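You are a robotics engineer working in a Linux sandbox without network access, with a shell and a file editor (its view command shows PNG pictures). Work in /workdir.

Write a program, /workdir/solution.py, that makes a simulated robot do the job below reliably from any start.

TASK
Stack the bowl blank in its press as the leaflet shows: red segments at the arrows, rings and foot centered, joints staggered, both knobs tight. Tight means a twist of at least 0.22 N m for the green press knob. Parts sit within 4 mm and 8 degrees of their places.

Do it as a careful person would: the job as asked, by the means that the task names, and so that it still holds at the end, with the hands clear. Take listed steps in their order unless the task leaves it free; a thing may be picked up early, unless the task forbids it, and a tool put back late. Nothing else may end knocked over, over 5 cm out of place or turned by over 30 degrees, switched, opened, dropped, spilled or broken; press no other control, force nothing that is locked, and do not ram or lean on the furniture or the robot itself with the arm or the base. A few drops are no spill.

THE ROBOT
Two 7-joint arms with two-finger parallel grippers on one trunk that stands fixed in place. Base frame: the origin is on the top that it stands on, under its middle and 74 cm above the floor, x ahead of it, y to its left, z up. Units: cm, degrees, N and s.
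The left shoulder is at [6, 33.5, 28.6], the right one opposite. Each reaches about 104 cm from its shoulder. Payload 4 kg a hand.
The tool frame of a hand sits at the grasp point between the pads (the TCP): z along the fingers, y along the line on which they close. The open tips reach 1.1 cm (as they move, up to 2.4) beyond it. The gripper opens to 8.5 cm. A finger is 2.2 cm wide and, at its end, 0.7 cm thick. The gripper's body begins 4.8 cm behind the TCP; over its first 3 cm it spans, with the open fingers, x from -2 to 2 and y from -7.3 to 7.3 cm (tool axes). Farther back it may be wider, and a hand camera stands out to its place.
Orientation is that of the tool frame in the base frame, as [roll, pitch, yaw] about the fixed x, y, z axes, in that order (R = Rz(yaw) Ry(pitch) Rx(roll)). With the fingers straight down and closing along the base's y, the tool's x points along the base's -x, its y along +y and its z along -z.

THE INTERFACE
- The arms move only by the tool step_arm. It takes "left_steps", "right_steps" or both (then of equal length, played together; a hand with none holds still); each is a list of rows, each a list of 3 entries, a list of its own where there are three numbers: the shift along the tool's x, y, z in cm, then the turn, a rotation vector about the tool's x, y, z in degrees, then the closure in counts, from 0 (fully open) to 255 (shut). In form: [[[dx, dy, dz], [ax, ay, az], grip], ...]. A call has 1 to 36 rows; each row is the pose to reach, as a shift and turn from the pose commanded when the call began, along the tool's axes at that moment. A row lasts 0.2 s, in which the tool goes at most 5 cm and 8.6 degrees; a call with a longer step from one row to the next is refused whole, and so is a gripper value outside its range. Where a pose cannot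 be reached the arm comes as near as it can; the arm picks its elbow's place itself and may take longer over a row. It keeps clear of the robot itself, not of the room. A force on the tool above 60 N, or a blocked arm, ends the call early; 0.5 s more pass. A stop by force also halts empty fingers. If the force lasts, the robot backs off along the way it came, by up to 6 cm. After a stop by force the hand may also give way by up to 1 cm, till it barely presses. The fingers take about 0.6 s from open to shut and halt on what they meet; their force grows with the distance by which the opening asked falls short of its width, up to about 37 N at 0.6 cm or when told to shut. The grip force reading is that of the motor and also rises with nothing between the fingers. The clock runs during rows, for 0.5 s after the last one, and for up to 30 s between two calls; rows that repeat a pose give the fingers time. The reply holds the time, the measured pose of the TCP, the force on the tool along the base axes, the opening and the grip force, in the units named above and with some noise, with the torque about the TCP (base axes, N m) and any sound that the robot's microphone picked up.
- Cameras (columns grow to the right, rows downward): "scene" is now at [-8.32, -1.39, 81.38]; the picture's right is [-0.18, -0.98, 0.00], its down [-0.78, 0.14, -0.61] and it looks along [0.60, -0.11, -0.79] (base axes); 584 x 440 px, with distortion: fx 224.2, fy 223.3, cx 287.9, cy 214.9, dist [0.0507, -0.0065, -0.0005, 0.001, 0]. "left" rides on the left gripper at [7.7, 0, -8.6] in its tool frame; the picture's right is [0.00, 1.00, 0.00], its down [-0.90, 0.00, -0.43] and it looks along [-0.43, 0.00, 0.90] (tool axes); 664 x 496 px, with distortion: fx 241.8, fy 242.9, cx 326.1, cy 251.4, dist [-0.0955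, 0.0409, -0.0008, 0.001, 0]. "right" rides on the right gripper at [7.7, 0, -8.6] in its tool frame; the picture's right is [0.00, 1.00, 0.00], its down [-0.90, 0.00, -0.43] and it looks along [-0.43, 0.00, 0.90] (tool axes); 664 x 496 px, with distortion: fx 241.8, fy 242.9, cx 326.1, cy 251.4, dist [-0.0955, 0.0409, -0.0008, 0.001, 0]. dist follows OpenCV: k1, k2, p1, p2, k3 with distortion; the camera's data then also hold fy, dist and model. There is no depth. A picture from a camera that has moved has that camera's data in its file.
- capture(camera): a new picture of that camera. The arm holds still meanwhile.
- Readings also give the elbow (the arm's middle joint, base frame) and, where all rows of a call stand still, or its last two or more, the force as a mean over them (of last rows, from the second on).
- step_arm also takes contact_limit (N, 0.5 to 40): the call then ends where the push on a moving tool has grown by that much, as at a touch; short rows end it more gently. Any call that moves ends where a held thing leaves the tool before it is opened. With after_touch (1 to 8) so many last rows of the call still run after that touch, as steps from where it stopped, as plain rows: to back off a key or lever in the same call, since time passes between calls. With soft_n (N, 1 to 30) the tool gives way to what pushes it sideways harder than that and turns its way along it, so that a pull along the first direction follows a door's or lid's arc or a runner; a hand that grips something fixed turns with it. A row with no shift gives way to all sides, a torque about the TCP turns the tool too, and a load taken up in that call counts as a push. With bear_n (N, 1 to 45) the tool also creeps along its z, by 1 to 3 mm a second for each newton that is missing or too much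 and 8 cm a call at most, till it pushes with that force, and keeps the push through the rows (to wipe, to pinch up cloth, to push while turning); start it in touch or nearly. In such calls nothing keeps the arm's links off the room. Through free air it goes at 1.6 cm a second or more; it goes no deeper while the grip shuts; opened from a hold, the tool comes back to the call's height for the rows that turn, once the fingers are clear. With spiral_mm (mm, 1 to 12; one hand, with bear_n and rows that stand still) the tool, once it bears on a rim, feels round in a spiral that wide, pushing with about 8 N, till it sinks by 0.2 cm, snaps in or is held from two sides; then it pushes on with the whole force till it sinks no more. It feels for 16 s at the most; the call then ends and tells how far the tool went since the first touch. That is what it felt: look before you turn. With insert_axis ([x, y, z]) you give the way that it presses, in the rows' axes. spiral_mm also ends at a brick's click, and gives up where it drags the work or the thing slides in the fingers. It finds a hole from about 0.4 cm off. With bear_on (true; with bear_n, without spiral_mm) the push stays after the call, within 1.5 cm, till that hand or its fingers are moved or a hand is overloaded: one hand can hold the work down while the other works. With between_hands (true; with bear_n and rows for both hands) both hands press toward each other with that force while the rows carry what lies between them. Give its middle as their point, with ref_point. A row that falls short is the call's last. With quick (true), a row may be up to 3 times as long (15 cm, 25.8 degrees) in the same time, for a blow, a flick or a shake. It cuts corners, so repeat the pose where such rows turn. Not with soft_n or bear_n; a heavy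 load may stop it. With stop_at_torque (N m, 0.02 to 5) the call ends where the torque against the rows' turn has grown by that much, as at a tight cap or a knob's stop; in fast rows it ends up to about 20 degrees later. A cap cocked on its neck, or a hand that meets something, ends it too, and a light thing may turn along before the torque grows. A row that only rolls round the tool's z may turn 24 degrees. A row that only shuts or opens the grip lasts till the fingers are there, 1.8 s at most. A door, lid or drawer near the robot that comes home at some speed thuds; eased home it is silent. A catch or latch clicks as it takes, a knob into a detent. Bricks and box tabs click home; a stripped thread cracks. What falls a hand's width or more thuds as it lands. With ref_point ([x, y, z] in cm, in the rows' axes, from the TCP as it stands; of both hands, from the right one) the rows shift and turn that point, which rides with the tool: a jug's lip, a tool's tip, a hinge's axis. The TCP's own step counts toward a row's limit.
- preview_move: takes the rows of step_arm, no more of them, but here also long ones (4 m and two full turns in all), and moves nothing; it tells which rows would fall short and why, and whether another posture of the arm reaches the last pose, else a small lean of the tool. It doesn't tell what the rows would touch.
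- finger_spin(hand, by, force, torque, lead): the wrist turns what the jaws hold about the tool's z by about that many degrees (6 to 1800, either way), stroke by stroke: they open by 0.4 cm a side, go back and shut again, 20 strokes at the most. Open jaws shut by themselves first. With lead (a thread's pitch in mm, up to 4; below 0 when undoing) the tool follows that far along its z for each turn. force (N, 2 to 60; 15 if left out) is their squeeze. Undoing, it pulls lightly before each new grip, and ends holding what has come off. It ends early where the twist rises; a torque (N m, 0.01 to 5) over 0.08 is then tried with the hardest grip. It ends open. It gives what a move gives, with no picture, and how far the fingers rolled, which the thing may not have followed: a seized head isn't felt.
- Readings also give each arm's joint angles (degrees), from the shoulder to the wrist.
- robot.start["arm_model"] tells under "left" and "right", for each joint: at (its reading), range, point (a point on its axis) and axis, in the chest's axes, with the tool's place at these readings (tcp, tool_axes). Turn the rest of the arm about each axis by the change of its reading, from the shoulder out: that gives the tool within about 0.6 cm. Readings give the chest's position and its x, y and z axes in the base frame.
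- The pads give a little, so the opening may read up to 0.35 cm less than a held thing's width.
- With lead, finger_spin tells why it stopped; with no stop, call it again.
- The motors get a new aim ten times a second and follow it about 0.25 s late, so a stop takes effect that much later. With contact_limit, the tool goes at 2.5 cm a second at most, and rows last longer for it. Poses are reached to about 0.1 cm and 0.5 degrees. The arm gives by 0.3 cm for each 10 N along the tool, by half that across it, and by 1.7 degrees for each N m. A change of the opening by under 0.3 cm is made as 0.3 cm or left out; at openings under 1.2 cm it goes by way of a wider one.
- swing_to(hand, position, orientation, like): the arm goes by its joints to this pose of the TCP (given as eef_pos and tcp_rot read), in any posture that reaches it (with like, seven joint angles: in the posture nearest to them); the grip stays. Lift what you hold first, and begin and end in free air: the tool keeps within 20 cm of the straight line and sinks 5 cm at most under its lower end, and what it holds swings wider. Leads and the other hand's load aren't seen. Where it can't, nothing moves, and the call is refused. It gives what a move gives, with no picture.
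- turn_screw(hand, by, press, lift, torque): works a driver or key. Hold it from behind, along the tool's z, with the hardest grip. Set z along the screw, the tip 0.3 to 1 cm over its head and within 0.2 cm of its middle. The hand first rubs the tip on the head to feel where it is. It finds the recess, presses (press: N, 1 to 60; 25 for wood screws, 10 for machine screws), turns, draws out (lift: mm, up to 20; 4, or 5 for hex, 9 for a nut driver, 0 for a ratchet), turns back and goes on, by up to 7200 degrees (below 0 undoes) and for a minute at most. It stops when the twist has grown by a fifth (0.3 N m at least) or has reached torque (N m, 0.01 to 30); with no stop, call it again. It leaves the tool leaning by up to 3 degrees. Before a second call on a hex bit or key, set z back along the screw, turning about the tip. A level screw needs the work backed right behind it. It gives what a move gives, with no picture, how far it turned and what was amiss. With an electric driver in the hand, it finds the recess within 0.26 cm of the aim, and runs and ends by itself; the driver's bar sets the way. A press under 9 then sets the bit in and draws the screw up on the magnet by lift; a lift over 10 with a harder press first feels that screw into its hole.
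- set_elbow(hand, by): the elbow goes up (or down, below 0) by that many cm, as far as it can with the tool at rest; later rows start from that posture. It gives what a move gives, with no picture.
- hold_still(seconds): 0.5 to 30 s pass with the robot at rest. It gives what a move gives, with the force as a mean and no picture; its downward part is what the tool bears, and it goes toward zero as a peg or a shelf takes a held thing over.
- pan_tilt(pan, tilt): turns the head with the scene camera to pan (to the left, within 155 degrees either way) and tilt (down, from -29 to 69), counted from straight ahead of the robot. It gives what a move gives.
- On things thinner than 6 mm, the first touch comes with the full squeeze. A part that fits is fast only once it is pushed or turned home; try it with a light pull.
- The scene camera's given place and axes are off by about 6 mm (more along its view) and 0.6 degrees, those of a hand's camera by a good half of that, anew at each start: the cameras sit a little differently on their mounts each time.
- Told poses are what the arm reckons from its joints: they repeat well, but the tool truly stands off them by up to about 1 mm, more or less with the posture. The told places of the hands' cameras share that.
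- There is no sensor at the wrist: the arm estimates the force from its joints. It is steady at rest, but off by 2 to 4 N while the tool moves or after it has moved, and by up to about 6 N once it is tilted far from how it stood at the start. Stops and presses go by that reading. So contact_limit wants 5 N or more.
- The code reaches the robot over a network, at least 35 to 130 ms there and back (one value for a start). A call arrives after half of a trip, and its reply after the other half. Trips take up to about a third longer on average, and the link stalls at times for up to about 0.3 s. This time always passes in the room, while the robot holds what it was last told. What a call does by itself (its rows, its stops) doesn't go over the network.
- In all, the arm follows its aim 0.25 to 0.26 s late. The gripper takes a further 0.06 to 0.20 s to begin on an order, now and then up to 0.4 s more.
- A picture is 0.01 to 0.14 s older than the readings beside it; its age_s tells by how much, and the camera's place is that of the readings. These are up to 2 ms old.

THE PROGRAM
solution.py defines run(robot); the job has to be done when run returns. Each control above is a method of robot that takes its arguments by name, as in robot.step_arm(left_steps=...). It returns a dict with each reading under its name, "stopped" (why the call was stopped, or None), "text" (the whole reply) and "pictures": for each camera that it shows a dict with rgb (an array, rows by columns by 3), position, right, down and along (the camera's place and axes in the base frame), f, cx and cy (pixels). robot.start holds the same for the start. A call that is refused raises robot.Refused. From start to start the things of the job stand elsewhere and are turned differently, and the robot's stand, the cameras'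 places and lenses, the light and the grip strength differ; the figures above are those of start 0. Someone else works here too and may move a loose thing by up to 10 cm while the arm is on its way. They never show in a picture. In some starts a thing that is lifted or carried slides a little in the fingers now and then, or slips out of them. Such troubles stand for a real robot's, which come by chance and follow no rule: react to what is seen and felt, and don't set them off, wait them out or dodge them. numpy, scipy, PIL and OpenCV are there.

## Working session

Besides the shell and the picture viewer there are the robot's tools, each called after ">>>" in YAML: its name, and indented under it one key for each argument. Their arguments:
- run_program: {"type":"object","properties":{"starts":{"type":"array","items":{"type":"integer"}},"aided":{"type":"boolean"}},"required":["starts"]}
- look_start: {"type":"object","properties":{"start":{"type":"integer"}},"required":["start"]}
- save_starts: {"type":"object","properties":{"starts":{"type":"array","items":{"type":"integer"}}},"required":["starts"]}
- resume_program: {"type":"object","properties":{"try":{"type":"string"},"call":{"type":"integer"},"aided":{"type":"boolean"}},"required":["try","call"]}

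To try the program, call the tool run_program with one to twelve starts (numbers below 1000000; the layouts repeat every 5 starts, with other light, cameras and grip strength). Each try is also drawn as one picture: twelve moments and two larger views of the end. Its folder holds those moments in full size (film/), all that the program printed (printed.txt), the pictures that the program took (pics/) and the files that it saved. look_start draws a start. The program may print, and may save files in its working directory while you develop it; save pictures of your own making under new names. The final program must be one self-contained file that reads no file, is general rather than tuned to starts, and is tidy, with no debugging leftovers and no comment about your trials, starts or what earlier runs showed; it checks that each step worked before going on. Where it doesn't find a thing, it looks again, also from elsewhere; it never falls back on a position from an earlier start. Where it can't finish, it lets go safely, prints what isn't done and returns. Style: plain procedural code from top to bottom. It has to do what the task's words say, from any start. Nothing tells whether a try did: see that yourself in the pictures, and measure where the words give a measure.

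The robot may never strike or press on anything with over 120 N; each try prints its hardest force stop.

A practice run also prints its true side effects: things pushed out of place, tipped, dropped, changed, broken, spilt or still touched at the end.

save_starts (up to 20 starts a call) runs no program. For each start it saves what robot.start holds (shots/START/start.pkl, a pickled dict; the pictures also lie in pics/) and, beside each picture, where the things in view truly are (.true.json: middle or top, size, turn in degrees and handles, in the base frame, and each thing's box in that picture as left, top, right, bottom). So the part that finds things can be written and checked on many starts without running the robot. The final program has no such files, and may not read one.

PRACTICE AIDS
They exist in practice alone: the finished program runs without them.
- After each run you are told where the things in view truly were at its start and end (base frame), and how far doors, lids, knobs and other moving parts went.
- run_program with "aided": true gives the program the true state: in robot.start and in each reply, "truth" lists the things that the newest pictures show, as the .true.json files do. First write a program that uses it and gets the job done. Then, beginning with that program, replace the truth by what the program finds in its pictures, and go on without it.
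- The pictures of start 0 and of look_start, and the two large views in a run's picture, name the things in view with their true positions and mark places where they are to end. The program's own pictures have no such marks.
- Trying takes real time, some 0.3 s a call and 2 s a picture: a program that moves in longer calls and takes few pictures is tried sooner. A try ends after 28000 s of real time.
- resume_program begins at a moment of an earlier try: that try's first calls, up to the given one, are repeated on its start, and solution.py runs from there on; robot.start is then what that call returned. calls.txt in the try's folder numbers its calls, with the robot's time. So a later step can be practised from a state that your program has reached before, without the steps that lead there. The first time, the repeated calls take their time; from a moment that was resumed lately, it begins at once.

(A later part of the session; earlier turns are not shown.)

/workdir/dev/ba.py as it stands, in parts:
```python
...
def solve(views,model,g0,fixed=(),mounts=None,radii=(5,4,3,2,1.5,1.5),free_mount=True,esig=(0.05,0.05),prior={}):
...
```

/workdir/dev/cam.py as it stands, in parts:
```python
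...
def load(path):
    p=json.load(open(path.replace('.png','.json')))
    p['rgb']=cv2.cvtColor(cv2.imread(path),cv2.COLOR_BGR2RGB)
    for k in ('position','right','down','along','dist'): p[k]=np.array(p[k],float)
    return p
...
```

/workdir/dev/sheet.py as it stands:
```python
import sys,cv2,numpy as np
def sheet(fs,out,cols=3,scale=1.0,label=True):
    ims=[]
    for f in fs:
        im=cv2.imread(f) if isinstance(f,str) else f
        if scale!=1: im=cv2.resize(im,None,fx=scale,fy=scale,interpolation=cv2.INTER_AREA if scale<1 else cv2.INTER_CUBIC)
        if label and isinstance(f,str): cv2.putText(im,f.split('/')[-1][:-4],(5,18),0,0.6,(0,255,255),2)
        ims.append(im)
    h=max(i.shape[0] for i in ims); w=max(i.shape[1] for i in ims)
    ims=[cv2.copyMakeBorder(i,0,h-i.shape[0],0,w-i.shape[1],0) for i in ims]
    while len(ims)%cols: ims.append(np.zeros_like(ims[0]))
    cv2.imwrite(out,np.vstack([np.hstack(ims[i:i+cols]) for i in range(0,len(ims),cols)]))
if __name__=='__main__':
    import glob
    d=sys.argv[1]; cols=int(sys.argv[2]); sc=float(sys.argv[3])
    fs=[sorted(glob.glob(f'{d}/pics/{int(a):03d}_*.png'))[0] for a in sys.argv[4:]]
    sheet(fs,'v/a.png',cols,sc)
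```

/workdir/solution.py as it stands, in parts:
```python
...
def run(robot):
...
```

```bash
mkdir -p /workdir/src; cd /workdir; cat > src/a_shapes.py <<'E'
"""Stacks the segmented bowl blank in its press and clamps it.

Lengths are in cm and angles in degrees. A pose is a 4 x 4 matrix. Every thing is found by
matching its edges in the pictures of the hand cameras.
"""
import cv2
import numpy as np
from scipy.spatial import ConvexHull
from scipy.spatial.transform import Rotation


# ---------------------------------------------------------------- geometry

def pose(position=(0, 0, 0), turn=(0, 0, 0)):
    matrix = np.eye(4)
    matrix[:3, :3] = cv2.Rodrigues(np.radians(np.asarray(turn, float)))[0]
    matrix[:3, 3] = position
    return matrix


def level(x, y, z, yaw=0.0):
    return pose((x, y, z), (0, 0, yaw))


def inverse(matrix):
    return np.linalg.inv(matrix)


def mapped(matrix, points):
    return np.asarray(points, float) @ matrix[:3, :3].T + matrix[:3, 3]


def shifted(matrix, by):
    return pose(by) @ matrix


def nudged(matrix, change):
    """The pose shifted by change[:3] and turned about its own origin by change[3:], in base axes."""
    result = pose(turn=change[3:]) @ matrix
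    result[:3, 3] = matrix[:3, 3] + change[:3]
    return result


def raised(matrix, z):
    return shifted(matrix, (0, 0, z - matrix[2, 3]))


def turn_of(matrix):
    return Rotation.from_matrix(matrix[:3, :3]).as_rotvec(degrees=True)


def yaw_of(matrix):
    return np.degrees(np.arctan2(matrix[1, 0], matrix[0, 0]))


def lean_of(matrix):
    return np.degrees(np.arccos(np.clip(matrix[2, 2], -1, 1)))


def wrapped(angle, period=360.0):
    return (angle + period / 2) % period - period / 2


def apart(first, second):
    return np.linalg.norm(first[:3, 3] - second[:3, 3])


# ---------------------------------------------------------------- the things

MAT_TOP, BOARD_TOP, FENCE_TOP, ROD_TOP = 0.9, 2.1, 2.7, 14.1
ROD_X, ROD_RADIUS, THREAD_MM = 11.5, 0.4, 1.25
GROOVE_RADIUS = 6.63
SEGMENTS = ("red segment", "dark segment", "pale segment")


def polygon(sides, apothem):
    angles = (np.arange(sides) + 0.5) * 2 * np.pi / sides
    return np.c_[np.cos(angles), np.sin(angles)] * apothem / np.cos(np.pi / sides)


def rectangle(half_x, half_y):
    return polygon(4, 1) * (half_x, half_y)


def at_height(outline, z):
    return np.c_[outline, np.full(len(outline), float(z))]


def solid(corners):
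    """The planes of the convex body round the corners; inside, all of them read below zero."""
    return np.unique(ConvexHull(corners).equations.round(5), axis=0)


def prism(outline, low, high):
    return solid(np.vstack([at_height(outline, low), at_height(outline, high)]))


def hoop(inner, outer, low, high):
    inside, outside = polygon(12, inner), polygon(12, outer)
    return [prism(np.array([inside[i - 1], inside[i], outside[i], outside[i - 1]]), low, high) for i in range(12)]


def rim(outline, z, step, facing=0):
    """Samples of a level edge, as rows of: point, direction, the side it is seen from (zero for any)."""
    rows = []
    for start, end in zip(outline, np.roll(outline, -1, 0)):
        length = np.linalg.norm(end - start)
        dx, dy = (end - start) / length
        count = max(1, round(length / step) - 1)
        for share in (np.arange(count) + 1) / (count + 1):
            rows.append([*(start + share * (end - start)), z, dx, dy, 0, facing * dy, -facing * dx, 0])
    return np.array(rows)


def wall(outline, low, high, step, facing=1):
    return np.vstack([rim(outline, high, step), rim(outline, low, step, facing)])


def segment_shape(colour):
    outline = np.array([[1.2, -2.05], [1.2, 2.05], [-1.2, 1.41], [-1.2, -1.41]])
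    uprights = [[x, y, z, 0, 0, 1, 0, 0, 0] for x, y in outline for z in (0.8, 1.2, 1.6)]
    return dict(edges=np.vstack([wall(outline, 0, 2.2, 0.3), uprights]), solids=[prism(outline, 0, 2.2)],
                outline=rim(outline, 2.2, 0.5), face=at_height(np.vstack([0.3 * outline, 0.7 * outline]), 2.2),
                colour=colour, period=360, yaw_step=8, height=2.2)


def ring_shape(inner, outer, colour):
    inside, outside = polygon(12, inner), polygon(12, outer)
    return dict(edges=np.vstack([wall(outside, 0, 1.8, 0.6), wall(inside, 0, 1.8, 0.45, -1)]),
                solids=hoop(inner, outer, 0, 1.8), outline=np.vstack([rim(outside, 1.8, 1.2), rim(inside, 1.8, 0.8)]),
                face=at_height(polygon(12, (inner + outer) / 2), 1.8), colour=colour, period=30, yaw_step=5, height=1.8)


def foot_shape():
    disc, tenon = polygon(64, 4.4), polygon(40, 2.2)
    return dict(edges=np.vstack([wall(disc, 0, 1.2, 1), rim(tenon, 2.8, 1)]),
                solids=[prism(polygon(16, 4.3), 0, 1.2), prism(polygon(16, 2.15), 1.2, 2.8)],
                outline=rim(disc, 1.2, 1), face=at_height(np.vstack([polygon(8, 3.6), polygon(4, 1)]), 1.2),
                colour=(0.30, -0.20, 75), period=1, yaw_step=1, height=2.8)


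def bar_shape():
    outline, hole = rectangle(13.3, 1.8), polygon(12, 0.48)
    holes = [rim(hole + (x, 0), 2.2, 1) for x in (-ROD_X, ROD_X)]
    ends = [row for row in wall(outline, 0, 2.2, 0.3) if abs(row[4]) > 0.5]
    sides = [row for row in wall(outline, 0, 2.2, 0.8) if abs(row[4]) < 0.5]
    return dict(edges=np.vstack([ends, sides, *holes]), solids=[prism(outline, 0, 2.2)],
                outline=np.vstack([rim(outline, 2.2, 2), [row for row in ends if row[2] > 0]]),
                face=at_height(np.c_[np.linspace(-10, 10, 9), np.zeros(9)], 2.2),
                colour=(0.09, -0.15, 205), period=180, yaw_step=1.5, height=2.2)


def knob_shape():
    angles = np.arange(48) * np.pi / 24
    head = np.c_[np.cos(angles), np.sin(angles)] * (1.92 + 0.15 * np.cos(6 * angles))[:, None]
    return dict(edges=np.vstack([wall(head, 1.9, 3.05, 1), rim(polygon(20, 0.84), 3.05, 1)]),
                solids=[prism(polygon(12, 1.75), 1.9, 3.05), prism(polygon(12, 0.8), 0, 1.9)],
                outline=rim(head, 3.05, 1), face=at_height(polygon(8, 1.3), 3.05),
                colour=(-0.60, -0.40, 135), period=60, yaw_step=10, height=3.05)


def press_shape():
    board, outer, inner, disc = rectangle(13.5, 10), polygon(12, 9.23), polygon(12, 7.9), polygon(12, 5.35)
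    rods = [prism(polygon(8, ROD_RADIUS) + (x, 0), BOARD_TOP, ROD_TOP) for x in (-ROD_X, ROD_X)]
    edges = [rim(board, BOARD_TOP, 1.2), wall(outer, BOARD_TOP, FENCE_TOP, 0.7),
             wall(inner, BOARD_TOP, FENCE_TOP, 0.7, -1), wall(disc, BOARD_TOP, FENCE_TOP, 0.6)]
    return dict(edges=np.vstack(edges),
                solids=[prism(board, 0, BOARD_TOP), prism(disc, BOARD_TOP, FENCE_TOP), *rods,
                        *hoop(7.9, 9.23, BOARD_TOP, FENCE_TOP)],
                outline=np.vstack([rim(o, FENCE_TOP, 3) for o in (outer, inner, disc, board)]),
                face=at_height(np.vstack([polygon(12, 8.3), polygon(6, 1.5)]), FENCE_TOP),
                colour=(0.20, -0.35, 155), period=180, yaw_step=3, height=FENCE_TOP)


# Colours are log(red / green), log(blue / green) and the green value.
SHAPES = {
    "press": press_shape(),
    "red segment": segment_shape((0.61, -0.28, 105)),
    "dark segment": segment_shape((0.27, -0.20, 100)),
    "pale segment": segment_shape((0.04, -0.08, 220)),
    "large ring": ring_shape(4.6, 7.2, (0.26, -0.30, 165)),
    "small ring": ring_shape(3.0, 6.0, (0.09, -0.13, 210)),
    "foot": foot_shape(),
    "bar": bar_shape(),
    "knob": knob_shape(),
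}


def tip_length(width):
    """How far the finger tips reach beyond the grasp point at this opening."""
    return np.sqrt(5.75 ** 2 - (width / 2 - 0.565) ** 2) - 3.3


def hand_corners(width):
    """The hand as convex bodies in the tool frame, the two pads first."""
    half, tip = width / 2, tip_length(width)
    pad = [(half, tip), (half + 0.7, tip), (half + 0.9, tip - 3.75), (half, tip - 3.75)]
    finger = [(half, tip - 3.6), (half + 1.5, tip - 3.6), (half + 3.1, tip - 4.9), (half + 3.1, tip - 5.6), (half, tip - 5.6)]
    links = [(half, tip - 5.0), (half + 3.1, tip - 5.0), (6.4 + 0.15 * (width - 2.4), -6.9), (4.0, -10), (0.5, -10), (0.5, -8)]
    bodies = [[(x, side * y, z) for x in (-depth, depth) for y, z in outline]
              for outline, depth in ((pad, 1.1), (finger, 1.4), (links, 1.95)) for side in (-1, 1)]
    bodies.append([(x, y, z) for x, y in rectangle(2, 4) for z in (-6.8, -10)])
    bodies.append([(x, y, z) for x, y in polygon(12, 4.2) for z in (-8.5, -31)])
    bodies.append([(x, y, z) for x in (3, 10) for y in (-2.3, 2.3) for z in (-8.5, -14)])
    return [np.array(body, float) for body in bodies]


@functools.lru_cache(maxsize=None)
def hand_solids(width):
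    return [solid(corners) for corners in hand_corners(width)]
E
sed -i 's/^import cv2$/import functools\n\nimport cv2/' src/a_shapes.py
cat > src/b_vision.py <<'E'


# ---------------------------------------------------------------- seeing

# What the program knows as it goes; run() fills it.
state = {}


def make_view(hand, picture, width):
    told = pose(picture["position"])
    told[:3, :3] = Rotation.from_matrix(np.array([picture[axis] for axis in ("right", "down", "along")]).T).as_matrix()
    return dict(hand=hand, told=told, image=np.asarray(picture["rgb"], np.float32), width=round(width, 1),
                lens=(picture["f"], picture.get("fy", picture["f"]), picture["cx"], picture["cy"]),
                dist=picture.get("dist", np.zeros(5)), tool=told @ inverse(state["camera on tool"].get(hand, np.eye(4))))


def camera_of(view):
    return view["told"] @ state["mount"][view["hand"]]


def project(view, points, camera=None):
    """Pixels of points in the base frame; points outside the field of view land far off the picture."""
    camera = camera_of(view) if camera is None else camera
    local = (points - camera[:3, 3]) @ camera[:3, :3]
    depth = np.maximum(local[..., 2], 1e-3)
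    x, y = np.clip(local[..., 0] / depth, -3, 3), np.clip(local[..., 1] / depth, -3, 3)
    k1, k2, p1, p2, k3 = view["dist"]
    r2 = x * x + y * y
    radial = 1 + np.minimum(r2, 4) * (k1 + np.minimum(r2, 4) * (k2 + np.minimum(r2, 4) * k3))
    fx, fy, cx, cy = view["lens"]
    return np.stack([fx * (x * radial + 2 * p1 * x * y + p2 * (r2 + 2 * x * x)) + cx,
                     fy * (y * radial + 2 * p2 * x * y + p1 * (r2 + 2 * y * y)) + cy], -1)


def sample(image, pixels):
    pixels = np.asarray(pixels, np.float32)
    return cv2.remap(image, pixels[..., 0], pixels[..., 1], cv2.INTER_CUBIC, borderMode=cv2.BORDER_REPLICATE)


def shadowed(points, eye, place, solids, grow):
    """Which points the solids at this place hide from the eye."""
    to_local = inverse(place)
    points, eye = mapped(to_local, points), mapped(to_local, eye)
    result = np.zeros(len(points), bool)
    for planes in solids:
        start = points @ planes[:, :3].T + planes[:, 3] - grow
        rate = eye @ planes[:, :3].T + planes[:, 3] - grow - start
        cross = -start / np.where(np.abs(rate) < 1e-9, 1e-9, rate)
        result |= np.where(rate < 0, cross, 0).max(1).clip(0) < np.where(rate >= 0, cross, 1).min(1).clip(None, 1)
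    return result


def in_sight(view, points, others=()):
    pixels = project(view, points)
    height, width = view["image"].shape[:2]
    seen = (pixels > 5).all(1) & (pixels < (width - 6, height - 6)).all(1)
    eye = camera_of(view)[:3, 3]
    blockers = [(view["tool"], hand_solids(view["width"])[:-1], 0.15)]
    blockers += [(place, SHAPES[kind]["solids"], 0.08) for kind, place in others]
    for place, solids, grow in blockers:
        seen[seen] = ~shadowed(points[seen], eye, place, solids, grow)
    return seen


def visible_edges(view, kind, place, others):
    """The edge samples of a thing that the view should show."""
    edges, eye = SHAPES[kind]["edges"], camera_of(view)[:3, 3]
    sight = mapped(inverse(place), eye) - edges[:, :3]
    sight /= np.linalg.norm(sight, axis=1)[:, None]
    edges = edges[(((sight * edges[:, 6:]).sum(1) > 0.25) | ~edges[:, 6:].any(1))
                  & (np.abs((sight * edges[:, 3:6]).sum(1)) < 0.95)]
    points = mapped(place, edges[:, :3])
    return edges[in_sight(view, points, others) & ~shadowed(points, eye, place, SHAPES[kind]["solids"], -0.02)]


def match_edges(view, place, edges, reach):
    """For edge samples: the model point, the nearby edge pixel across it, and the edge's normal."""
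    if not len(edges):
        return np.zeros((0, 3)), np.zeros((0, 2)), np.zeros((0, 2))
    pixels = project(view, mapped(place, edges[:, :3]))
    along = project(view, mapped(place, edges[:, :3] + 0.01 * edges[:, 3:6])) - pixels
    along /= np.linalg.norm(along, axis=1)[:, None] + 1e-12
    across = along[:, ::-1] * (1, -1)
    steps = np.arange(-reach - 1, reach + 1.01, 0.25)
    profile = sum(sample(view["image"], (pixels + side * along)[:, None] + steps[:, None] * across[:, None])
                  for side in (-1, 0, 1)) / 3
    slope, steps = np.linalg.norm(profile[:, 4:] - profile[:, :-4], axis=2), steps[3:-3]
    before, here, after = slope[:, :-2], slope[:, 1:-1], slope[:, 2:]
    worth = np.where((here >= before) & (here > after), np.sqrt(here) * np.exp(-1.4 * (steps / reach) ** 2), 0)
    rows, best = np.arange(len(edges)), worth.argmax(1)
    before, here, after = before[rows, best], here[rows, best], after[rows, best]
    offset = steps[best] + 0.125 * (before - after) / np.minimum(before - 2 * here + after, -1e-6)
    found = (worth.max(1) > 0) & (here > 5)
    return edges[found, :3], (pixels + offset[:, None] * across)[found], across[found]


def edge_errors(view, place, matches, camera=None):
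    points, pixels, across = matches
    return ((project(view, mapped(place, points), camera) - pixels) * across).sum(1)


def improved(errors, values, slack, reach):
    """A few robust Gauss-Newton steps; the values are drawn toward zero as their slack tells."""
    for _ in range(3):
        now = errors(values)
        slopes = np.array([errors(values + 1e-3 * step) - now for step in np.eye(len(values))]).T / 1e-3
        weighted = slopes.T / (1 + (now / max(0.3, reach / 4)) ** 2)
        values = values - np.linalg.solve(weighted @ slopes + np.diag(slack ** -2.0), weighted @ now + values / slack ** 2)
    return values


RESTING = np.array([2, 2, 0.1, 0.3, 0.3, 20])
LOOSE = np.array([2, 2, 1, 10, 10, 20])


def fit(kind, place, views, slack=RESTING, others=(), reaches=(6, 4, 3, 2, 1.5)):
    """Fits a thing's edges to the views. Gives its pose and the share of its edges that were found."""
    values = np.zeros(6)
    for reach in reaches:
        now = nudged(place, values)
        edges = [visible_edges(view, kind, now, others) for view in views]
        matches = [match_edges(view, now, rows, reach) for view, rows in zip(views, edges)]

        def errors(trial):
            return np.concatenate([edge_errors(view, nudged(place, trial), m) for view, m in zip(views, matches)])

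        values = improved(errors, values, slack, reach)
    expected = max(sum(len(rows) for rows in edges), 0.2 * len(SHAPES[kind]["edges"]))
    return nudged(place, values), (np.abs(errors(values)) < 0.7).sum() / expected


def calibrate(views, press):
    """Finds how the camera of these views sits on its mount, together with the pose of the press."""
    hand = views[0]["hand"]
    slack = np.array([0.5] * 6 + [2, 2, 0.03, 0.03, 0.03, 5] + [0.03] * 6 * len(views))
    values = np.zeros(len(slack))
    for reach in (10, 8, 6, 5, 4, 3, 2, 1.5, 1.5):
        now = nudged(press, values[6:12])
        matches = [match_edges(view, now, visible_edges(view, "press", now, ()), reach) for view in views]

        def errors(trial):
            mount, place = pose(trial[:3], trial[3:6]), nudged(press, trial[6:12])
            return np.concatenate([edge_errors(view, place, m, nudged(view["told"] @ mount, wobble))
                                   for view, m, wobble in zip(views, matches, trial[12:].reshape(-1, 6))])

        values = improved(errors, values, slack, reach)
        state["mount"][hand] = pose(values[:3], values[3:6])
    return nudged(press, values[6:12]), (np.abs(errors(values)) < 0.7).mean()


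def shade(rgb):
    logs = np.log(np.maximum(rgb, 0) + 4)
    return np.stack([logs[..., 0] - logs[..., 1], logs[..., 2] - logs[..., 1], logs[..., 1]], -1)


def colour_at(view, points, others=()):
    points = points[in_sight(view, points, others)]
    if not len(points):
        return np.full(3, np.nan)
    return np.median(shade(sample(cv2.blur(view["image"], (3, 3)), project(view, points)[None])[0]), 0)


def colour_miss(kind, colour, hand):
    """How far a colour is from that of the kind, in steps of its usual spread."""
    red, blue, green = SHAPES[kind]["colour"]
    miss = colour - state["tint"][hand] - (red, blue, np.log(green + 4))
    vivid = np.hypot(red, blue)
    return np.linalg.norm(miss / (0.04 + 0.3 * vivid ** 2 + 0.05 * vivid, 0.06 + 0.1 * vivid, 0.3), axis=-1)


def candidates(view, kind, floor, centre, radius, count):
    """Level poses of a kind on this floor whose outline and colour match the view best."""
    shape, cell = SHAPES[kind], 0.15
    outline, face = shape["outline"], shape["face"]
    border = int(np.linalg.norm(outline[:, :2], axis=1).max() / cell) + 2
    size = 2 * int(radius / cell) + 1
    line = (np.arange(size + 2 * border) - border - size // 2) * cell
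    xs, ys = np.meshgrid(centre[0] + line, centre[1] + line, indexing="ij")
    ground = np.stack([xs, ys, np.full(xs.shape, floor + outline[0, 2])], -1)
    plan = cv2.GaussianBlur(sample(view["image"], project(view, ground)), (0, 0), 0.8)
    coarse = ground[::4, ::4]
    seen = in_sight(view, coarse.reshape(-1, 3)).reshape(coarse.shape[:2])
    seen = cv2.erode(seen.repeat(4, 0).repeat(4, 1).astype(np.uint8), np.ones((7, 7)))[:len(xs), :len(xs)] > 0
    d_x, d_y = np.gradient(plan, axis=(0, 1))
    edge_maps = []
    for angle in np.arange(12) * np.pi / 12:
        across = np.linalg.norm(np.sin(angle) * d_x - np.cos(angle) * d_y, axis=2)
        along = np.linalg.norm(np.cos(angle) * d_x + np.sin(angle) * d_y, axis=2)
        strength = np.maximum(across - along, 0)
        edge_maps.append(np.where(seen, strength / (strength + 6), 0.25).astype(np.float32))
    colour_map = np.where(seen, 1 / (1 + (colour_miss(kind, shade(plan), view["hand"]) / 3) ** 4), 0.3).astype(np.float32)

    def window(image, point):
        i, j = np.round(point[:2] / cell).astype(int) + border
        return image[i:i + size, j:j + size]

    best, best_yaw = np.zeros((size, size), np.float32), np.zeros((size, size))
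    for yaw in np.arange(0, shape["period"], shape["yaw_step"]):
        turn = level(0, 0, 0, yaw)
        bins = np.round((np.degrees(np.arctan2(outline[:, 4], outline[:, 3])) + yaw) / 15).astype(int) % 12
        score = sum(window(edge_maps[b], point) for b, point in zip(bins, mapped(turn, outline[:, :3]))) / len(outline)
        score *= sum(window(colour_map, point) for point in mapped(turn, face)) / len(face)
        best_yaw[score > best] = yaw
        best = np.maximum(best, score)
    found = []
    while len(found) < count and best.max() > 0.2:
        i, j = np.unravel_index(best.argmax(), best.shape)
        found.append(level(xs[i + border, j + border], ys[i + border, j + border], floor, best_yaw[i, j]))
        cv2.circle(best, (int(j), int(i)), int(1.5 / cell), 0, -1)
    return found


def looks_like(view, kind, place, others=()):
    colour = colour_at(view, mapped(place, SHAPES[kind]["face"]), others)
    rivals = SEGMENTS if kind in SEGMENTS else (kind,)
    return colour_miss(kind, colour, view["hand"]) <= min(4, *(colour_miss(k, colour, view["hand"]) for k in rivals))
E
cat > dev/h.py <<'E'
import sys,glob,json,pickle,time,importlib,os
sys.path.insert(0,'/workdir/dev'); sys.path.insert(0,'/workdir')
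import numpy as np, cv2
np.set_printoptions(suppress=True,precision=2,linewidth=200)
exec(''.join(open(f).read() for f in sorted(glob.glob('/workdir/src/[a-e]_*.py'))))
from sheet import sheet
from cam import load
def init(start):
    state.clear(); state.update({'camera on tool':{},'mount':{h:np.eye(4) for h in('left','right')},'tint':{h:np.zeros(3) for h in('left','right')}})
    for h in ('left','right'):
        T=pose(start[h+'_eef_pos']); T[:3,:3]=Rotation.from_euler('xyz',start[h+'_tcp_rot'],degrees=True).as_matrix()
        state['camera on tool'][h]=inverse(T)@make_view(h,start['pictures'][h],8.5)['told']
def shot(n):
    s=pickle.load(open(f'/workdir/shots/{n}/start.pkl','rb')); init(s)
    return s,json.load(open(f'/workdir/shots/{n}/pics/000_scene.true.json'))['things']
def V(run,n,width=8.5):
    f=glob.glob(f'/workdir/runs/{run:03d}_*/pics/{n:03d}_*.png')[0]
    return make_view(f.split('_')[-1][:-4],load(f),width)
def draw(view,items,sc=2,others=(),hand=False,crop=None):
    im=cv2.resize(np.clip(view['image'][...,::-1],0,255).astype(np.uint8),None,fx=sc,fy=sc,interpolation=cv2.INTER_CUBIC)
    P=[]
    for kind,place in items:
        e=visible_edges(view,kind,place,others); uv=project(view,mapped(place,e[:,:3])); P.append(uv)
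        for q in (uv+0.5)*sc-0.5: cv2.circle(im,tuple((q*16).astype(int).tolist()),16,(255,0,255),-1,cv2.LINE_AA,4)
    if hand:
        for c in hand_corners(view['width'])[:-2]:
            uv=project(view,mapped(view['tool'],c)); cv2.polylines(im,[cv2.convexHull(((uv+.5)*sc).astype(np.int32))],True,(0,255,0),1)
    if crop and P and len(np.vstack(P)):
        P=np.vstack(P); lo=np.maximum((P.min(0)-crop)*sc,0).astype(int); hi=((P.max(0)+crop)*sc).astype(int); im=im[lo[1]:hi[1],lo[0]:hi[0]]
    return im
def show(T): return '(%.2f %.2f %.2f | yaw %.1f lean %.1f)'%(*T[:3,3],yaw_of(T),lean_of(T))
SH=[0,1,2,3,4,6,7,8,9,10,11,12,13,14,17,18,19]
E
cat > dev/t1.py <<'E'
from h import *
for n in SH:
    s,T=shot(n); tp=[t for t in T if t['name']=='bowl press'][0]
    for hand in ('left','right'):
        v=make_view(hand,s['pictures'][hand],8.5); t0=time.time()
        C=candidates(v,'press',0,(45,0),30,3); t1=time.time()
        R=[fit('press',c,[v],LOOSE*[1,1,1,.1,.1,1]) for c in C]
        o=' '.join(show(p)+' %.2f'%q for p,q in R[:2])
        if R:
            p=max(R,key=lambda r:r[1])[0]
            col=colour_at(v,mapped(p,SHAPES['press']['face'])); b=colour_at(v,mapped(p,at_height(rectangle(11,7.5),2.1)))
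            o+=' disc %s board %s'%(col,b)
        print(n,hand[0],tp['centre'][:2],tp['yaw'],'%.1f %.1f'%(t1-t0,time.time()-t1),o)
E
cd dev && python3 t1.py
```

```text
0 l [41.1, 3.7] 48.0 1.0 0.1 (40.94 3.50 -0.33 | yaw 47.5 lean 0.1) 0.94 (41.61 4.74 -0.05 | yaw 49.2 lean 1.0) 0.35 disc [ 0.17 -0.36  5.23] board [ 0.02 -0.09  5.53]
0 r [41.1, 3.7] 48.0 0.9 0.1 (41.38 3.61 -0.94 | yaw 48.8 lean 1.3) 0.61 (42.77 1.10 -0.18 | yaw 50.8 lean 0.4) 0.32 disc [ 0.15 -0.33  5.28] board [ 0.04 -0.09  5.52]
1 l [40.8, 3.5] 42.0 0.9 0.1 (40.52 3.24 0.83 | yaw 41.7 lean 0.2) 0.90 (39.36 4.51 0.75 | yaw 41.7 lean 0.3) 0.34 disc [ 0.2  -0.35  5.06] board [ 0.05 -0.09  5.4 ]
1 r [40.8, 3.5] 42.0 0.8 0.1 (41.07 3.07 -0.74 | yaw 41.9 lean 0.4) 0.96 (40.81 0.20 0.74 | yaw 42.8 lean 0.7) 0.31 disc [ 0.14 -0.29  5.07] board [ 0.01 -0.05  5.35]
2 l [43.6, 1.6] 43.0 0.8 0.1 (43.71 1.54 -0.71 | yaw 43.4 lean 0.5) 0.96 (43.16 3.07 -0.82 | yaw 51.1 lean 0.4) 0.41 disc [ 0.19 -0.34  5.09] board [ 0.03 -0.08  5.42]
2 r [43.6, 1.6] 43.0 0.7 0.1 (43.32 1.72 0.20 | yaw 44.1 lean 0.5) 0.97 (44.76 -0.09 -0.13 | yaw 37.8 lean 0.3) 0.46 disc [ 0.16 -0.32  5.07] board [ 0.02 -0.07  5.35]
3 l [42.7, 3.2] 40.0 0.7 0.1 (42.44 3.39 -0.05 | yaw 40.6 lean 0.3) 0.97 (41.08 2.24 -0.11 | yaw 40.6 lean 0.5) 0.54 disc [ 0.2  -0.38  4.92] board [ 0.04 -0.11  5.27]
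3 r [42.7, 3.2] 40.0 0.7 0.1 (42.59 3.17 0.11 | yaw 40.4 lean 0.5) 0.98 (44.00 1.26 -0.13 | yaw 38.2 lean 1.2) 0.38 disc [ 0.18 -0.35  5.23] board [ 0.04 -0.1   5.51]
4 l [42.7, 3.6] 43.0 0.6 0.1 (43.42 3.76 -0.45 | yaw 42.9 lean 0.4) 0.95 (44.43 4.78 -0.14 | yaw 43.2 lean 1.1) 0.49 disc [ 0.2  -0.34  5.09] board [ 0.05 -0.08  5.41]
4 r [42.7, 3.6] 43.0 0.7 0.1 (42.10 3.82 -0.15 | yaw 42.5 lean 0.3) 0.97 (43.44 1.43 0.40 | yaw 42.9 lean 0.3) 0.35 disc [ 0.16 -0.3   5.17] board [ 0.03 -0.06  5.47]
6 l [40.8, 3.5] 42.0 0.7 0.1 (41.18 3.56 -0.15 | yaw 41.7 lean 0.3) 0.94 (42.26 4.53 -0.22 | yaw 41.7 lean 0.4) 0.47 disc [ 0.22 -0.34  4.95] board [ 0.06 -0.09  5.31]
6 r [40.8, 3.5] 42.0 0.8 0.1 (40.69 4.03 -0.44 | yaw 42.0 lean 1.5) 0.75 (42.15 2.27 -0.38 | yaw 38.0 lean 1.3) 0.37 disc [ 0.13 -0.28  5.15] board [ 0.01 -0.04  5.43]
7 l [43.6, 1.6] 43.0 0.8 0.1 (43.58 1.68 -0.70 | yaw 43.1 lean 0.2) 0.97 (44.83 3.17 -0.02 | yaw 43.0 lean 0.4) 0.36 disc [ 0.17 -0.29  5.26] board [ 0.02 -0.07  5.53]
7 r [43.6, 1.6] 43.0 0.9 0.1 (43.92 1.60 -0.24 | yaw 43.4 lean 1.1) 0.98 (44.76 -0.25 0.30 | yaw 35.2 lean 1.3) 0.41 disc [ 0.08 -0.22  5.2 ] board [-0.03 -0.02  5.45]
8 l [42.7, 3.2] 40.0 0.9 0.1 (42.51 2.93 -0.42 | yaw 40.7 lean 0.3) 0.96 (43.54 4.34 0.42 | yaw 40.7 lean 1.0) 0.36 disc [ 0.2  -0.31  5.14] board [ 0.04 -0.06  5.5 ]
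8 r [42.7, 3.2] 40.0 0.7 0.1 (42.93 3.55 0.35 | yaw 40.7 lean 0.2) 0.96 (44.48 1.80 0.29 | yaw 40.3 lean 0.3) 0.37 disc [ 0.17 -0.28  5.05] board [ 0.04 -0.05  5.35]
9 l [42.7, 3.6] 43.0 0.7 0.1 (43.15 3.09 -0.75 | yaw 42.6 lean 0.2) 0.97 (44.00 4.43 0.32 | yaw 42.9 lean 0.6) 0.39 disc [ 0.18 -0.34  5.28] board [ 0.03 -0.1   5.52]
9 r [42.7, 3.6] 43.0 0.6 0.1 (42.42 3.95 0.25 | yaw 42.8 lean 0.1) 0.98 (43.89 2.37 0.19 | yaw 42.9 lean 0.7) 0.36 disc [ 0.17 -0.32  5.22] board [ 0.06 -0.09  5.45]
10 l [41.1, 3.7] 48.0 0.8 0.1 (40.92 3.31 -0.30 | yaw 47.5 lean 0.2) 0.95 (41.93 4.42 -0.33 | yaw 47.5 lean 0.2) 0.46 disc [ 0.23 -0.39  5.06] board [ 0.05 -0.11  5.42]
10 r [41.1, 3.7] 48.0 0.7 0.1 (41.48 2.90 -0.28 | yaw 48.2 lean 0.5) 0.92 (43.37 0.64 0.14 | yaw 38.1 lean 0.2) 0.36 disc [ 0.2  -0.38  4.97] board [ 0.07 -0.11  5.27]
11 l [40.8, 3.5] 42.0 0.8 0.1 (40.30 3.29 -0.70 | yaw 41.5 lean 0.3) 0.96 (38.50 2.75 0.26 | yaw 41.5 lean 1.0) 0.39 disc [ 0.23 -0.36  5.05] board [ 0.07 -0.09  5.41]
11 r [40.8, 3.5] 42.0 0.7 0.1 (40.46 3.49 -0.55 | yaw 40.8 lean 2.5) 0.60 (41.80 1.13 -0.04 | yaw 42.1 lean 1.5) 0.39 disc [ 0.16 -0.34  5.03] board [ 0.03 -0.08  5.32]
12 l [43.6, 1.6] 43.0 0.7 0.1 (43.22 1.76 -0.09 | yaw 43.5 lean 0.1) 0.95 (44.28 2.78 -0.05 | yaw 43.5 lean 0.4) 0.51 disc [ 0.2  -0.34  5.04] board [ 0.03 -0.07  5.4 ]
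12 r [43.6, 1.6] 43.0 0.6 0.1 (43.63 1.19 -0.00 | yaw 41.2 lean 0.5) 0.75 (43.42 -0.13 -0.25 | yaw 47.9 lean 0.9) 0.39 disc [ 0.23 -0.36  5.07] board [ 0.07 -0.09  5.41]
13 l [42.7, 3.2] 40.0 0.6 0.1 (42.67 3.20 -0.16 | yaw 40.3 lean 0.2) 0.92 (43.39 4.47 -0.23 | yaw 43.3 lean 0.6) 0.41 disc [ 0.34 -0.44  4.9 ] board [ 0.14 -0.15  5.35]
13 r [42.7, 3.2] 40.0 0.6 0.1 (43.18 4.12 -0.53 | yaw 39.1 lean 2.6) 0.59 (44.51 1.54 0.29 | yaw 39.5 lean 0.5) 0.41 disc [ 0.23 -0.42  4.86] board [ 0.06 -0.14  5.25]
14 l [42.7, 3.6] 43.0 0.8 0.1 (42.86 4.05 0.08 | yaw 43.0 lean 0.3) 0.95 (41.63 5.33 -0.00 | yaw 43.2 lean 0.5) 0.47 disc [ 0.2  -0.32  5.11] board [ 0.04 -0.07  5.46]
14 r [42.7, 3.6] 43.0 0.8 0.1 (42.51 3.60 -0.21 | yaw 42.8 lean 0.1) 0.96 (43.90 1.39 0.33 | yaw 42.4 lean 1.0) 0.42 disc [ 0.17 -0.31  5.26] board [ 0.   -0.04  5.55]
17 l [43.6, 1.6] 43.0 0.8 0.1 (43.44 2.00 -0.28 | yaw 43.4 lean 0.3) 0.96 (42.03 1.25 0.29 | yaw 44.7 lean 1.8) 0.33 disc [ 0.22 -0.31  4.96] board [ 0.04 -0.07  5.39]
17 r [43.6, 1.6] 43.0 0.8 0.1 (43.62 1.96 -0.30 | yaw 43.6 lean 0.2) 0.93 (44.88 -0.35 0.34 | yaw 38.7 lean 0.7) 0.38 disc [ 0.22 -0.31  5.08] board [ 0.06 -0.07  5.49]
18 l [42.7, 3.2] 40.0 0.7 0.1 (43.05 3.39 -0.45 | yaw 40.4 lean 0.3) 0.96 (44.07 4.27 -0.43 | yaw 40.5 lean 0.4) 0.47 disc [ 0.23 -0.36  5.08] board [ 0.06 -0.09  5.47]
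18 r [42.7, 3.2] 40.0 0.6 0.1 (42.77 3.16 -0.48 | yaw 40.8 lean 0.5) 0.98 (44.32 0.86 0.02 | yaw 41.1 lean 1.6) 0.42 disc [ 0.16 -0.32  5.18] board [ 0.02 -0.07  5.48]
19 l [42.7, 3.6] 43.0 0.7 0.1 (43.29 3.09 -0.67 | yaw 42.7 lean 0.6) 0.92 (43.05 4.87 0.08 | yaw 49.6 lean 0.5) 0.33 disc [ 0.18 -0.32  5.14] board [ 0.02 -0.07  5.49]
19 r [42.7, 3.6] 43.0 0.6 0.1 (42.75 3.28 0.02 | yaw 42.6 lean 0.1) 0.98 (44.19 1.49 0.28 | yaw 42.2 lean 0.7) 0.42 disc [ 0.2  -0.36  4.77] board [ 0.05 -0.1   5.11]
```

```bash
cd /workdir; cat > dev/t2.py <<'E'
from h import *
s,T=shot(0)
press=level(41.0,3.6,0,47.5)
for hand,vs in (('right',[V(5,5),V(5,7),V(5,10),V(5,12),V(5,16),V(4,47)]),('left',[V(5,66),V(5,69),V(5,71),V(5,64)])):
    t0=time.time(); press,q=calibrate(vs,press); m=state['mount'][hand]
    print(hand,show(press),q,m[:3,3],turn_of(m),time.time()-t0)
    state['tint'][hand]=colour_at(vs[0],mapped(press,SHAPES['press']['face']))-(0.2,-0.35,np.log(159))
ims=[]
for v,kinds,c in ((V(5,41),SEGMENTS+('foot','knob'),(22,-20)),(V(5,22),SEGMENTS,(28,-20)),(V(5,96),SEGMENTS+('foot','knob'),(22,-20)),(V(5,46),('large ring','small ring','bar'),(63,22))):
    items=[]
    for k in kinds:
        t0=time.time(); C=candidates(v,k,0.9,c,20,9); t1=time.time()
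        for c0 in C:
            p,q=fit(k,c0,[v]); ok=looks_like(v,k,p)
            if q>0.4: print(k,show(p),'%.2f'%q,ok,colour_at(v,mapped(p,SHAPES[k]['face']))-state['tint'][v['hand']],'%.1f'%(t1-t0))
            if ok and q>0.55: items.append((k,p))
    print(); ims.append(draw(v,items,1.5,hand=True))
sheet(ims,'../v/a.png',2)
E
cd dev; python3 t2.py
```

```text
right (41.04 3.70 -0.00 | yaw 48.1 lean 0.0) 0.9624846248462484 [ 0.15  0.13 -0.6 ] [ 0.13  0.1  -0.27] 0.7960376739501953
left (40.99 3.65 -0.00 | yaw 47.8 lean 0.0) 0.9643478260869566 [ 0.13  0.04 -0.3 ] [-0.08 -0.   -0.33] 0.445019006729126
red segment (27.91 -11.38 0.87 | yaw 136.6 lean 0.1) 0.96 True [ 0.43 -0.24  5.1 ] 0.1
red segment (18.46 -20.94 0.87 | yaw 139.7 lean 0.0) 1.00 False [ 0.26 -0.2   4.95] 0.1
red segment (32.64 -16.03 0.85 | yaw 139.1 lean 0.0) 0.95 False [ 0.21 -0.15  5.11] 0.1
red segment (17.16 -27.87 0.91 | yaw -33.8 lean 0.0) 0.41 False [ 0.19 -0.28  4.59] 0.1
red segment (25.69 -18.80 0.91 | yaw 58.4 lean 0.0) 0.55 False [ 0.19 -0.28  4.75] 0.1
red segment (32.53 -25.36 0.90 | yaw -46.6 lean 0.0) 0.83 False [ 0.3  -0.16  5.24] 0.1
red segment (16.19 -7.63 0.89 | yaw 41.9 lean 0.0) 0.53 False [ 0.25 -0.15  4.82] 0.1
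dark segment (32.64 -16.03 0.85 | yaw 139.1 lean 0.0) 0.95 True [ 0.21 -0.15  5.11] 0.1
dark segment (18.46 -20.94 0.87 | yaw 139.7 lean 0.0) 1.00 True [ 0.26 -0.2   4.95] 0.1
dark segment (27.90 -11.38 0.87 | yaw 136.6 lean 0.1) 0.96 False [ 0.43 -0.24  5.1 ] 0.1
dark segment (17.16 -27.87 0.91 | yaw -33.8 lean 0.0) 0.41 True [ 0.19 -0.28  4.59] 0.1
dark segment (25.69 -18.80 0.91 | yaw 58.4 lean 0.0) 0.55 True [ 0.19 -0.28  4.75] 0.1
dark segment (13.23 -23.47 0.90 | yaw -66.7 lean 0.0) 0.42 True [ 0.16 -0.25  4.91] 0.1
dark segment (16.19 -7.63 0.89 | yaw 41.9 lean 0.0) 0.53 True [ 0.25 -0.15  4.82] 0.1
pale segment (18.40 -30.31 0.92 | yaw -41.0 lean 0.1) 0.86 True [ 0.04 -0.08  5.5 ] 0.1
pale segment (13.71 -25.70 0.90 | yaw -48.6 lean 0.1) 0.97 True [ 0.06 -0.08  5.48] 0.1
pale segment (23.15 -16.14 0.90 | yaw -43.8 lean 0.0) 0.93 True [ 0.02 -0.05  5.52] 0.1
pale segment (37.29 -20.71 0.91 | yaw 139.1 lean 0.0) 0.85 True [0.02 0.   5.52] 0.1
pale segment (27.81 -20.76 0.93 | yaw -46.9 lean 0.1) 0.98 True [ 0.02 -0.04  5.52] 0.1
pale segment (35.97 -23.83 0.89 | yaw -44.4 lean 0.0) 0.61 True [ 0.02 -0.03  5.4 ] 0.1
pale segment (25.68 -0.21 0.89 | yaw -131.7 lean 0.0) 0.44 True [ 0.03 -0.07  5.51] 0.1
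pale segment (11.24 -27.11 0.88 | yaw -157.7 lean 0.0) 0.41 True [ 0.01 -0.08  5.04] 0.1
pale segment (31.67 -21.29 0.90 | yaw -123.7 lean 0.0) 0.56 True [-0.03  0.02  5.22] 0.1
foot (20.14 -6.64 0.89 | yaw -3.1 lean 0.0) 0.97 True [ 0.24 -0.16  4.79] 0.1
knob (13.30 -13.58 0.87 | yaw 45.9 lean 0.0) 0.78 True [-0.49 -0.38  5.22] 0.1
knob (7.79 -19.15 0.89 | yaw 45.2 lean 0.0) 0.86 True [-0.54 -0.44  5.21] 0.1

red segment (23.03 -25.63 0.90 | yaw 135.3 lean 0.0) 1.00 True [ 0.56 -0.3   4.86] 0.1
red segment (27.80 -11.42 0.89 | yaw 136.2 lean 0.1) 1.00 True [ 0.54 -0.33  4.91] 0.1
red segment (32.48 -25.53 0.88 | yaw -46.6 lean 0.1) 0.95 True [ 0.44 -0.23  5.02] 0.1
red segment (32.49 -16.08 0.87 | yaw 137.9 lean 0.0) 0.94 False [ 0.28 -0.21  4.83] 0.1
red segment (27.75 -30.31 0.88 | yaw 131.6 lean 0.1) 0.96 False [ 0.26 -0.2   4.9 ] 0.1
red segment (26.64 -12.61 0.90 | yaw 135.8 lean 0.0) 0.49 True [ 0.59 -0.32  4.41] 0.1
red segment (33.14 -1.61 0.89 | yaw -143.0 lean 0.0) 0.42 False [ 0.19 -0.31  5.18] 0.1
red segment (41.82 -25.84 0.89 | yaw 135.0 lean 0.0) 0.53 False [ 0.22 -0.33  4.35] 0.1
dark segment (32.49 -16.08 0.87 | yaw 137.9 lean 0.0) 0.94 True [ 0.28 -0.21  4.83] 0.1
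dark segment (27.75 -30.31 0.89 | yaw 131.6 lean 0.1) 0.96 True [ 0.26 -0.2   4.9 ] 0.1
dark segment (32.48 -25.53 0.87 | yaw -46.5 lean 0.1) 0.95 False [ 0.44 -0.23  5.02] 0.1
dark segment (41.82 -25.84 0.89 | yaw 135.0 lean 0.0) 0.53 True [ 0.22 -0.33  4.35] 0.1
dark segment (33.14 -1.61 0.89 | yaw -143.0 lean 0.0) 0.42 True [ 0.19 -0.31  5.18] 0.1
pale segment (23.06 -16.21 0.94 | yaw -44.1 lean 0.0) 1.00 True [ 0.08 -0.09  5.42] 0.1
pale segment (27.75 -20.85 0.91 | yaw -46.5 lean 0.0) 0.96 True [ 0.06 -0.06  5.48] 0.1
pale segment (18.31 -30.41 0.90 | yaw -40.6 lean 0.1) 1.00 True [ 0.07 -0.08  5.43] 0.1
pale segment (23.02 -35.10 0.88 | yaw -42.2 lean 0.1) 0.97 True [ 0.07 -0.07  5.45] 0.1
pale segment (37.18 -20.76 0.90 | yaw 138.8 lean 0.1) 1.00 True [ 0.05 -0.06  5.49] 0.1
pale segment (36.97 -2.38 0.89 | yaw 42.1 lean 0.0) 0.51 True [ 0.08 -0.09  5.38] 0.1
pale segment (43.17 -6.91 0.91 | yaw 107.8 lean 0.0) 0.43 True [ 0.06 -0.07  5.41] 0.1
pale segment (37.50 -11.22 0.90 | yaw -131.0 lean 0.0) 0.47 True [ 0.07 -0.07  5.45] 0.1

red segment (27.72 -11.53 0.90 | yaw 136.3 lean 0.0) 0.98 True [ 0.52 -0.3   4.83] 0.1
red segment (22.89 -25.75 0.90 | yaw 135.3 lean 0.0) 1.00 True [ 0.51 -0.24  4.84] 0.1
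red segment (32.35 -25.67 0.90 | yaw -47.0 lean 0.0) 0.94 True [ 0.48 -0.24  4.91] 0.1
red segment (18.23 -21.06 0.90 | yaw 137.9 lean 0.0) 0.96 False [ 0.3  -0.22  4.73] 0.1
red segment (32.44 -16.20 0.89 | yaw 138.7 lean 0.0) 1.00 False [ 0.31 -0.21  4.63] 0.1
red segment (27.61 -30.42 0.90 | yaw 132.6 lean 0.0) 0.94 False [ 0.23 -0.17  4.89] 0.1
red segment (20.66 -27.95 0.90 | yaw 134.2 lean 0.0) 0.67 False [ 0.19 -0.21  4.62] 0.1
red segment (20.43 -6.70 0.90 | yaw -179.7 lean 0.0) 0.47 False [ 0.32 -0.22  4.37] 0.1
red segment (18.15 -5.84 0.90 | yaw -38.9 lean 0.0) 0.44 False [ 0.33 -0.24  4.46] 0.1
dark segment (18.23 -21.06 0.90 | yaw 137.9 lean 0.0) 0.96 True [ 0.3  -0.22  4.73] 0.1
dark segment (27.61 -30.42 0.90 | yaw 132.7 lean 0.0) 0.94 True [ 0.23 -0.17  4.89] 0.1
dark segment (32.44 -16.20 0.89 | yaw 138.7 lean 0.0) 1.00 True [ 0.31 -0.21  4.63] 0.1
dark segment (32.35 -25.67 0.90 | yaw -47.0 lean 0.0) 0.94 False [ 0.48 -0.24  4.91] 0.1
dark segment (22.89 -25.75 0.89 | yaw 135.3 lean 0.0) 1.00 False [ 0.51 -0.24  4.84] 0.1
dark segment (20.66 -27.94 0.90 | yaw 134.2 lean 0.0) 0.69 True [ 0.19 -0.21  4.62] 0.1
dark segment (24.58 -32.85 0.90 | yaw 62.0 lean 0.0) 0.61 True [ 0.16 -0.22  4.73] 0.1
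dark segment (27.72 -11.53 0.90 | yaw 136.3 lean 0.0) 0.98 False [ 0.52 -0.3   4.83] 0.1
dark segment (20.43 -6.70 0.90 | yaw -179.7 lean 0.0) 0.47 True [ 0.32 -0.22  4.37] 0.1
pale segment (27.69 -20.94 0.92 | yaw -46.7 lean 0.0) 1.00 True [ 0.05 -0.07  5.39] 0.1
pale segment (13.51 -25.83 0.91 | yaw -48.5 lean 0.0) 0.98 True [ 0.07 -0.09  5.37] 0.1
pale segment (22.98 -16.29 0.91 | yaw -43.4 lean 0.0) 0.92 True [ 0.04 -0.06  5.4 ] 0.1
pale segment (37.10 -20.87 0.91 | yaw 140.1 lean 0.0) 0.92 True [ 0.03 -0.06  5.41] 0.1
pale segment (18.19 -30.52 0.91 | yaw -41.0 lean 0.0) 1.00 True [ 0.04 -0.07  5.4 ] 0.1
pale segment (22.86 -35.23 0.91 | yaw -41.3 lean 0.0) 1.00 True [ 0.03 -0.02  5.41] 0.1
pale segment (39.03 -10.55 0.91 | yaw -135.1 lean 0.0) 0.54 True [ 0.07 -0.07  5.34] 0.1
pale segment (39.45 -2.61 0.89 | yaw 76.3 lean 0.0) 0.83 True [ 0.07 -0.08  5.27] 0.1
pale segment (41.01 -2.95 0.89 | yaw 78.6 lean 0.0) 0.74 True [ 0.07 -0.08  5.27] 0.1
foot (19.98 -6.76 0.90 | yaw 2.8 lean 0.0) 0.97 True [ 0.33 -0.22  4.35] 0.1
foot (21.10 -7.49 0.90 | yaw 5.3 lean 0.0) 0.45 True [ 0.33 -0.23  4.37] 0.1
foot (18.66 -6.05 0.90 | yaw -0.1 lean 0.0) 0.47 True [ 0.31 -0.22  4.44] 0.1
foot (19.41 -4.62 0.90 | yaw -2.6 lean 0.0) 0.42 True [ 0.31 -0.22  4.39] 0.1
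foot (19.89 -8.11 0.90 | yaw -2.3 lean 0.0) 0.41 True [ 0.32 -0.22  4.31] 0.1
knob (7.58 -19.21 0.90 | yaw 45.1 lean 0.0) 0.98 True [-0.53 -0.4   5.09] 0.1
knob (13.13 -13.66 0.90 | yaw 43.6 lean 0.0) 0.98 True [-0.55 -0.4   5.11] 0.1
knob (14.48 -13.24 0.91 | yaw 20.8 lean 0.0) 0.46 True [-0.56 -0.4   4.86] 0.1
knob (8.52 -18.41 0.90 | yaw 36.6 lean 0.0) 0.56 True [-0.63 -0.44  4.85] 0.1
knob (14.85 -11.78 0.90 | yaw 15.8 lean 0.0) 0.56 True [-0.45 -0.23  4.61] 0.1

large ring (66.90 13.22 0.95 | yaw 11.5 lean 0.1) 1.00 True [ 0.25 -0.25  4.95] 0.1
large ring (43.69 5.49 0.87 | yaw 9.7 lean 0.1) 0.41 True [ 0.19 -0.26  4.99] 0.1
large ring (68.30 13.49 0.93 | yaw 10.8 lean 0.1) 0.41 True [ 0.22 -0.2   4.99] 0.1
small ring (56.22 25.29 0.98 | yaw 21.5 lean 0.0) 1.00 True [ 0.12 -0.15  5.17] 0.1
small ring (43.29 13.87 0.85 | yaw 18.7 lean 0.1) 0.42 True [ 0.08 -0.1   5.22] 0.1
bar (72.55 28.01 0.90 | yaw 131.5 lean 0.0) 0.97 True [ 0.1  -0.1   5.24] 0.4
bar (71.32 29.41 0.89 | yaw 131.6 lean 0.1) 0.79 True [ 0.1  -0.1   5.23] 0.4
bar (51.92 10.35 0.91 | yaw 137.8 lean 0.1) 0.52 True [ 0.06 -0.07  5.23] 0.4
bar (68.72 32.34 0.89 | yaw 131.5 lean 0.1) 0.67 True [ 0.1  -0.09  5.23] 0.4
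bar (46.42 15.36 0.91 | yaw 137.6 lean 0.1) 0.63 True [ 0.07 -0.08  5.25] 0.4
bar (67.33 33.92 0.90 | yaw 131.4 lean 0.1) 0.73 True [ 0.09 -0.09  5.24] 0.4
bar (70.19 30.70 0.89 | yaw 131.5 lean 0.1) 0.72 True [ 0.1  -0.1   5.23] 0.4
bar (73.61 26.78 0.94 | yaw 131.5 lean 0.1) 0.77 True [ 0.1  -0.09  5.24] 0.4
bar (50.43 11.67 0.88 | yaw 137.8 lean 0.1) 0.53 True [ 0.07 -0.07  5.24] 0.4
```

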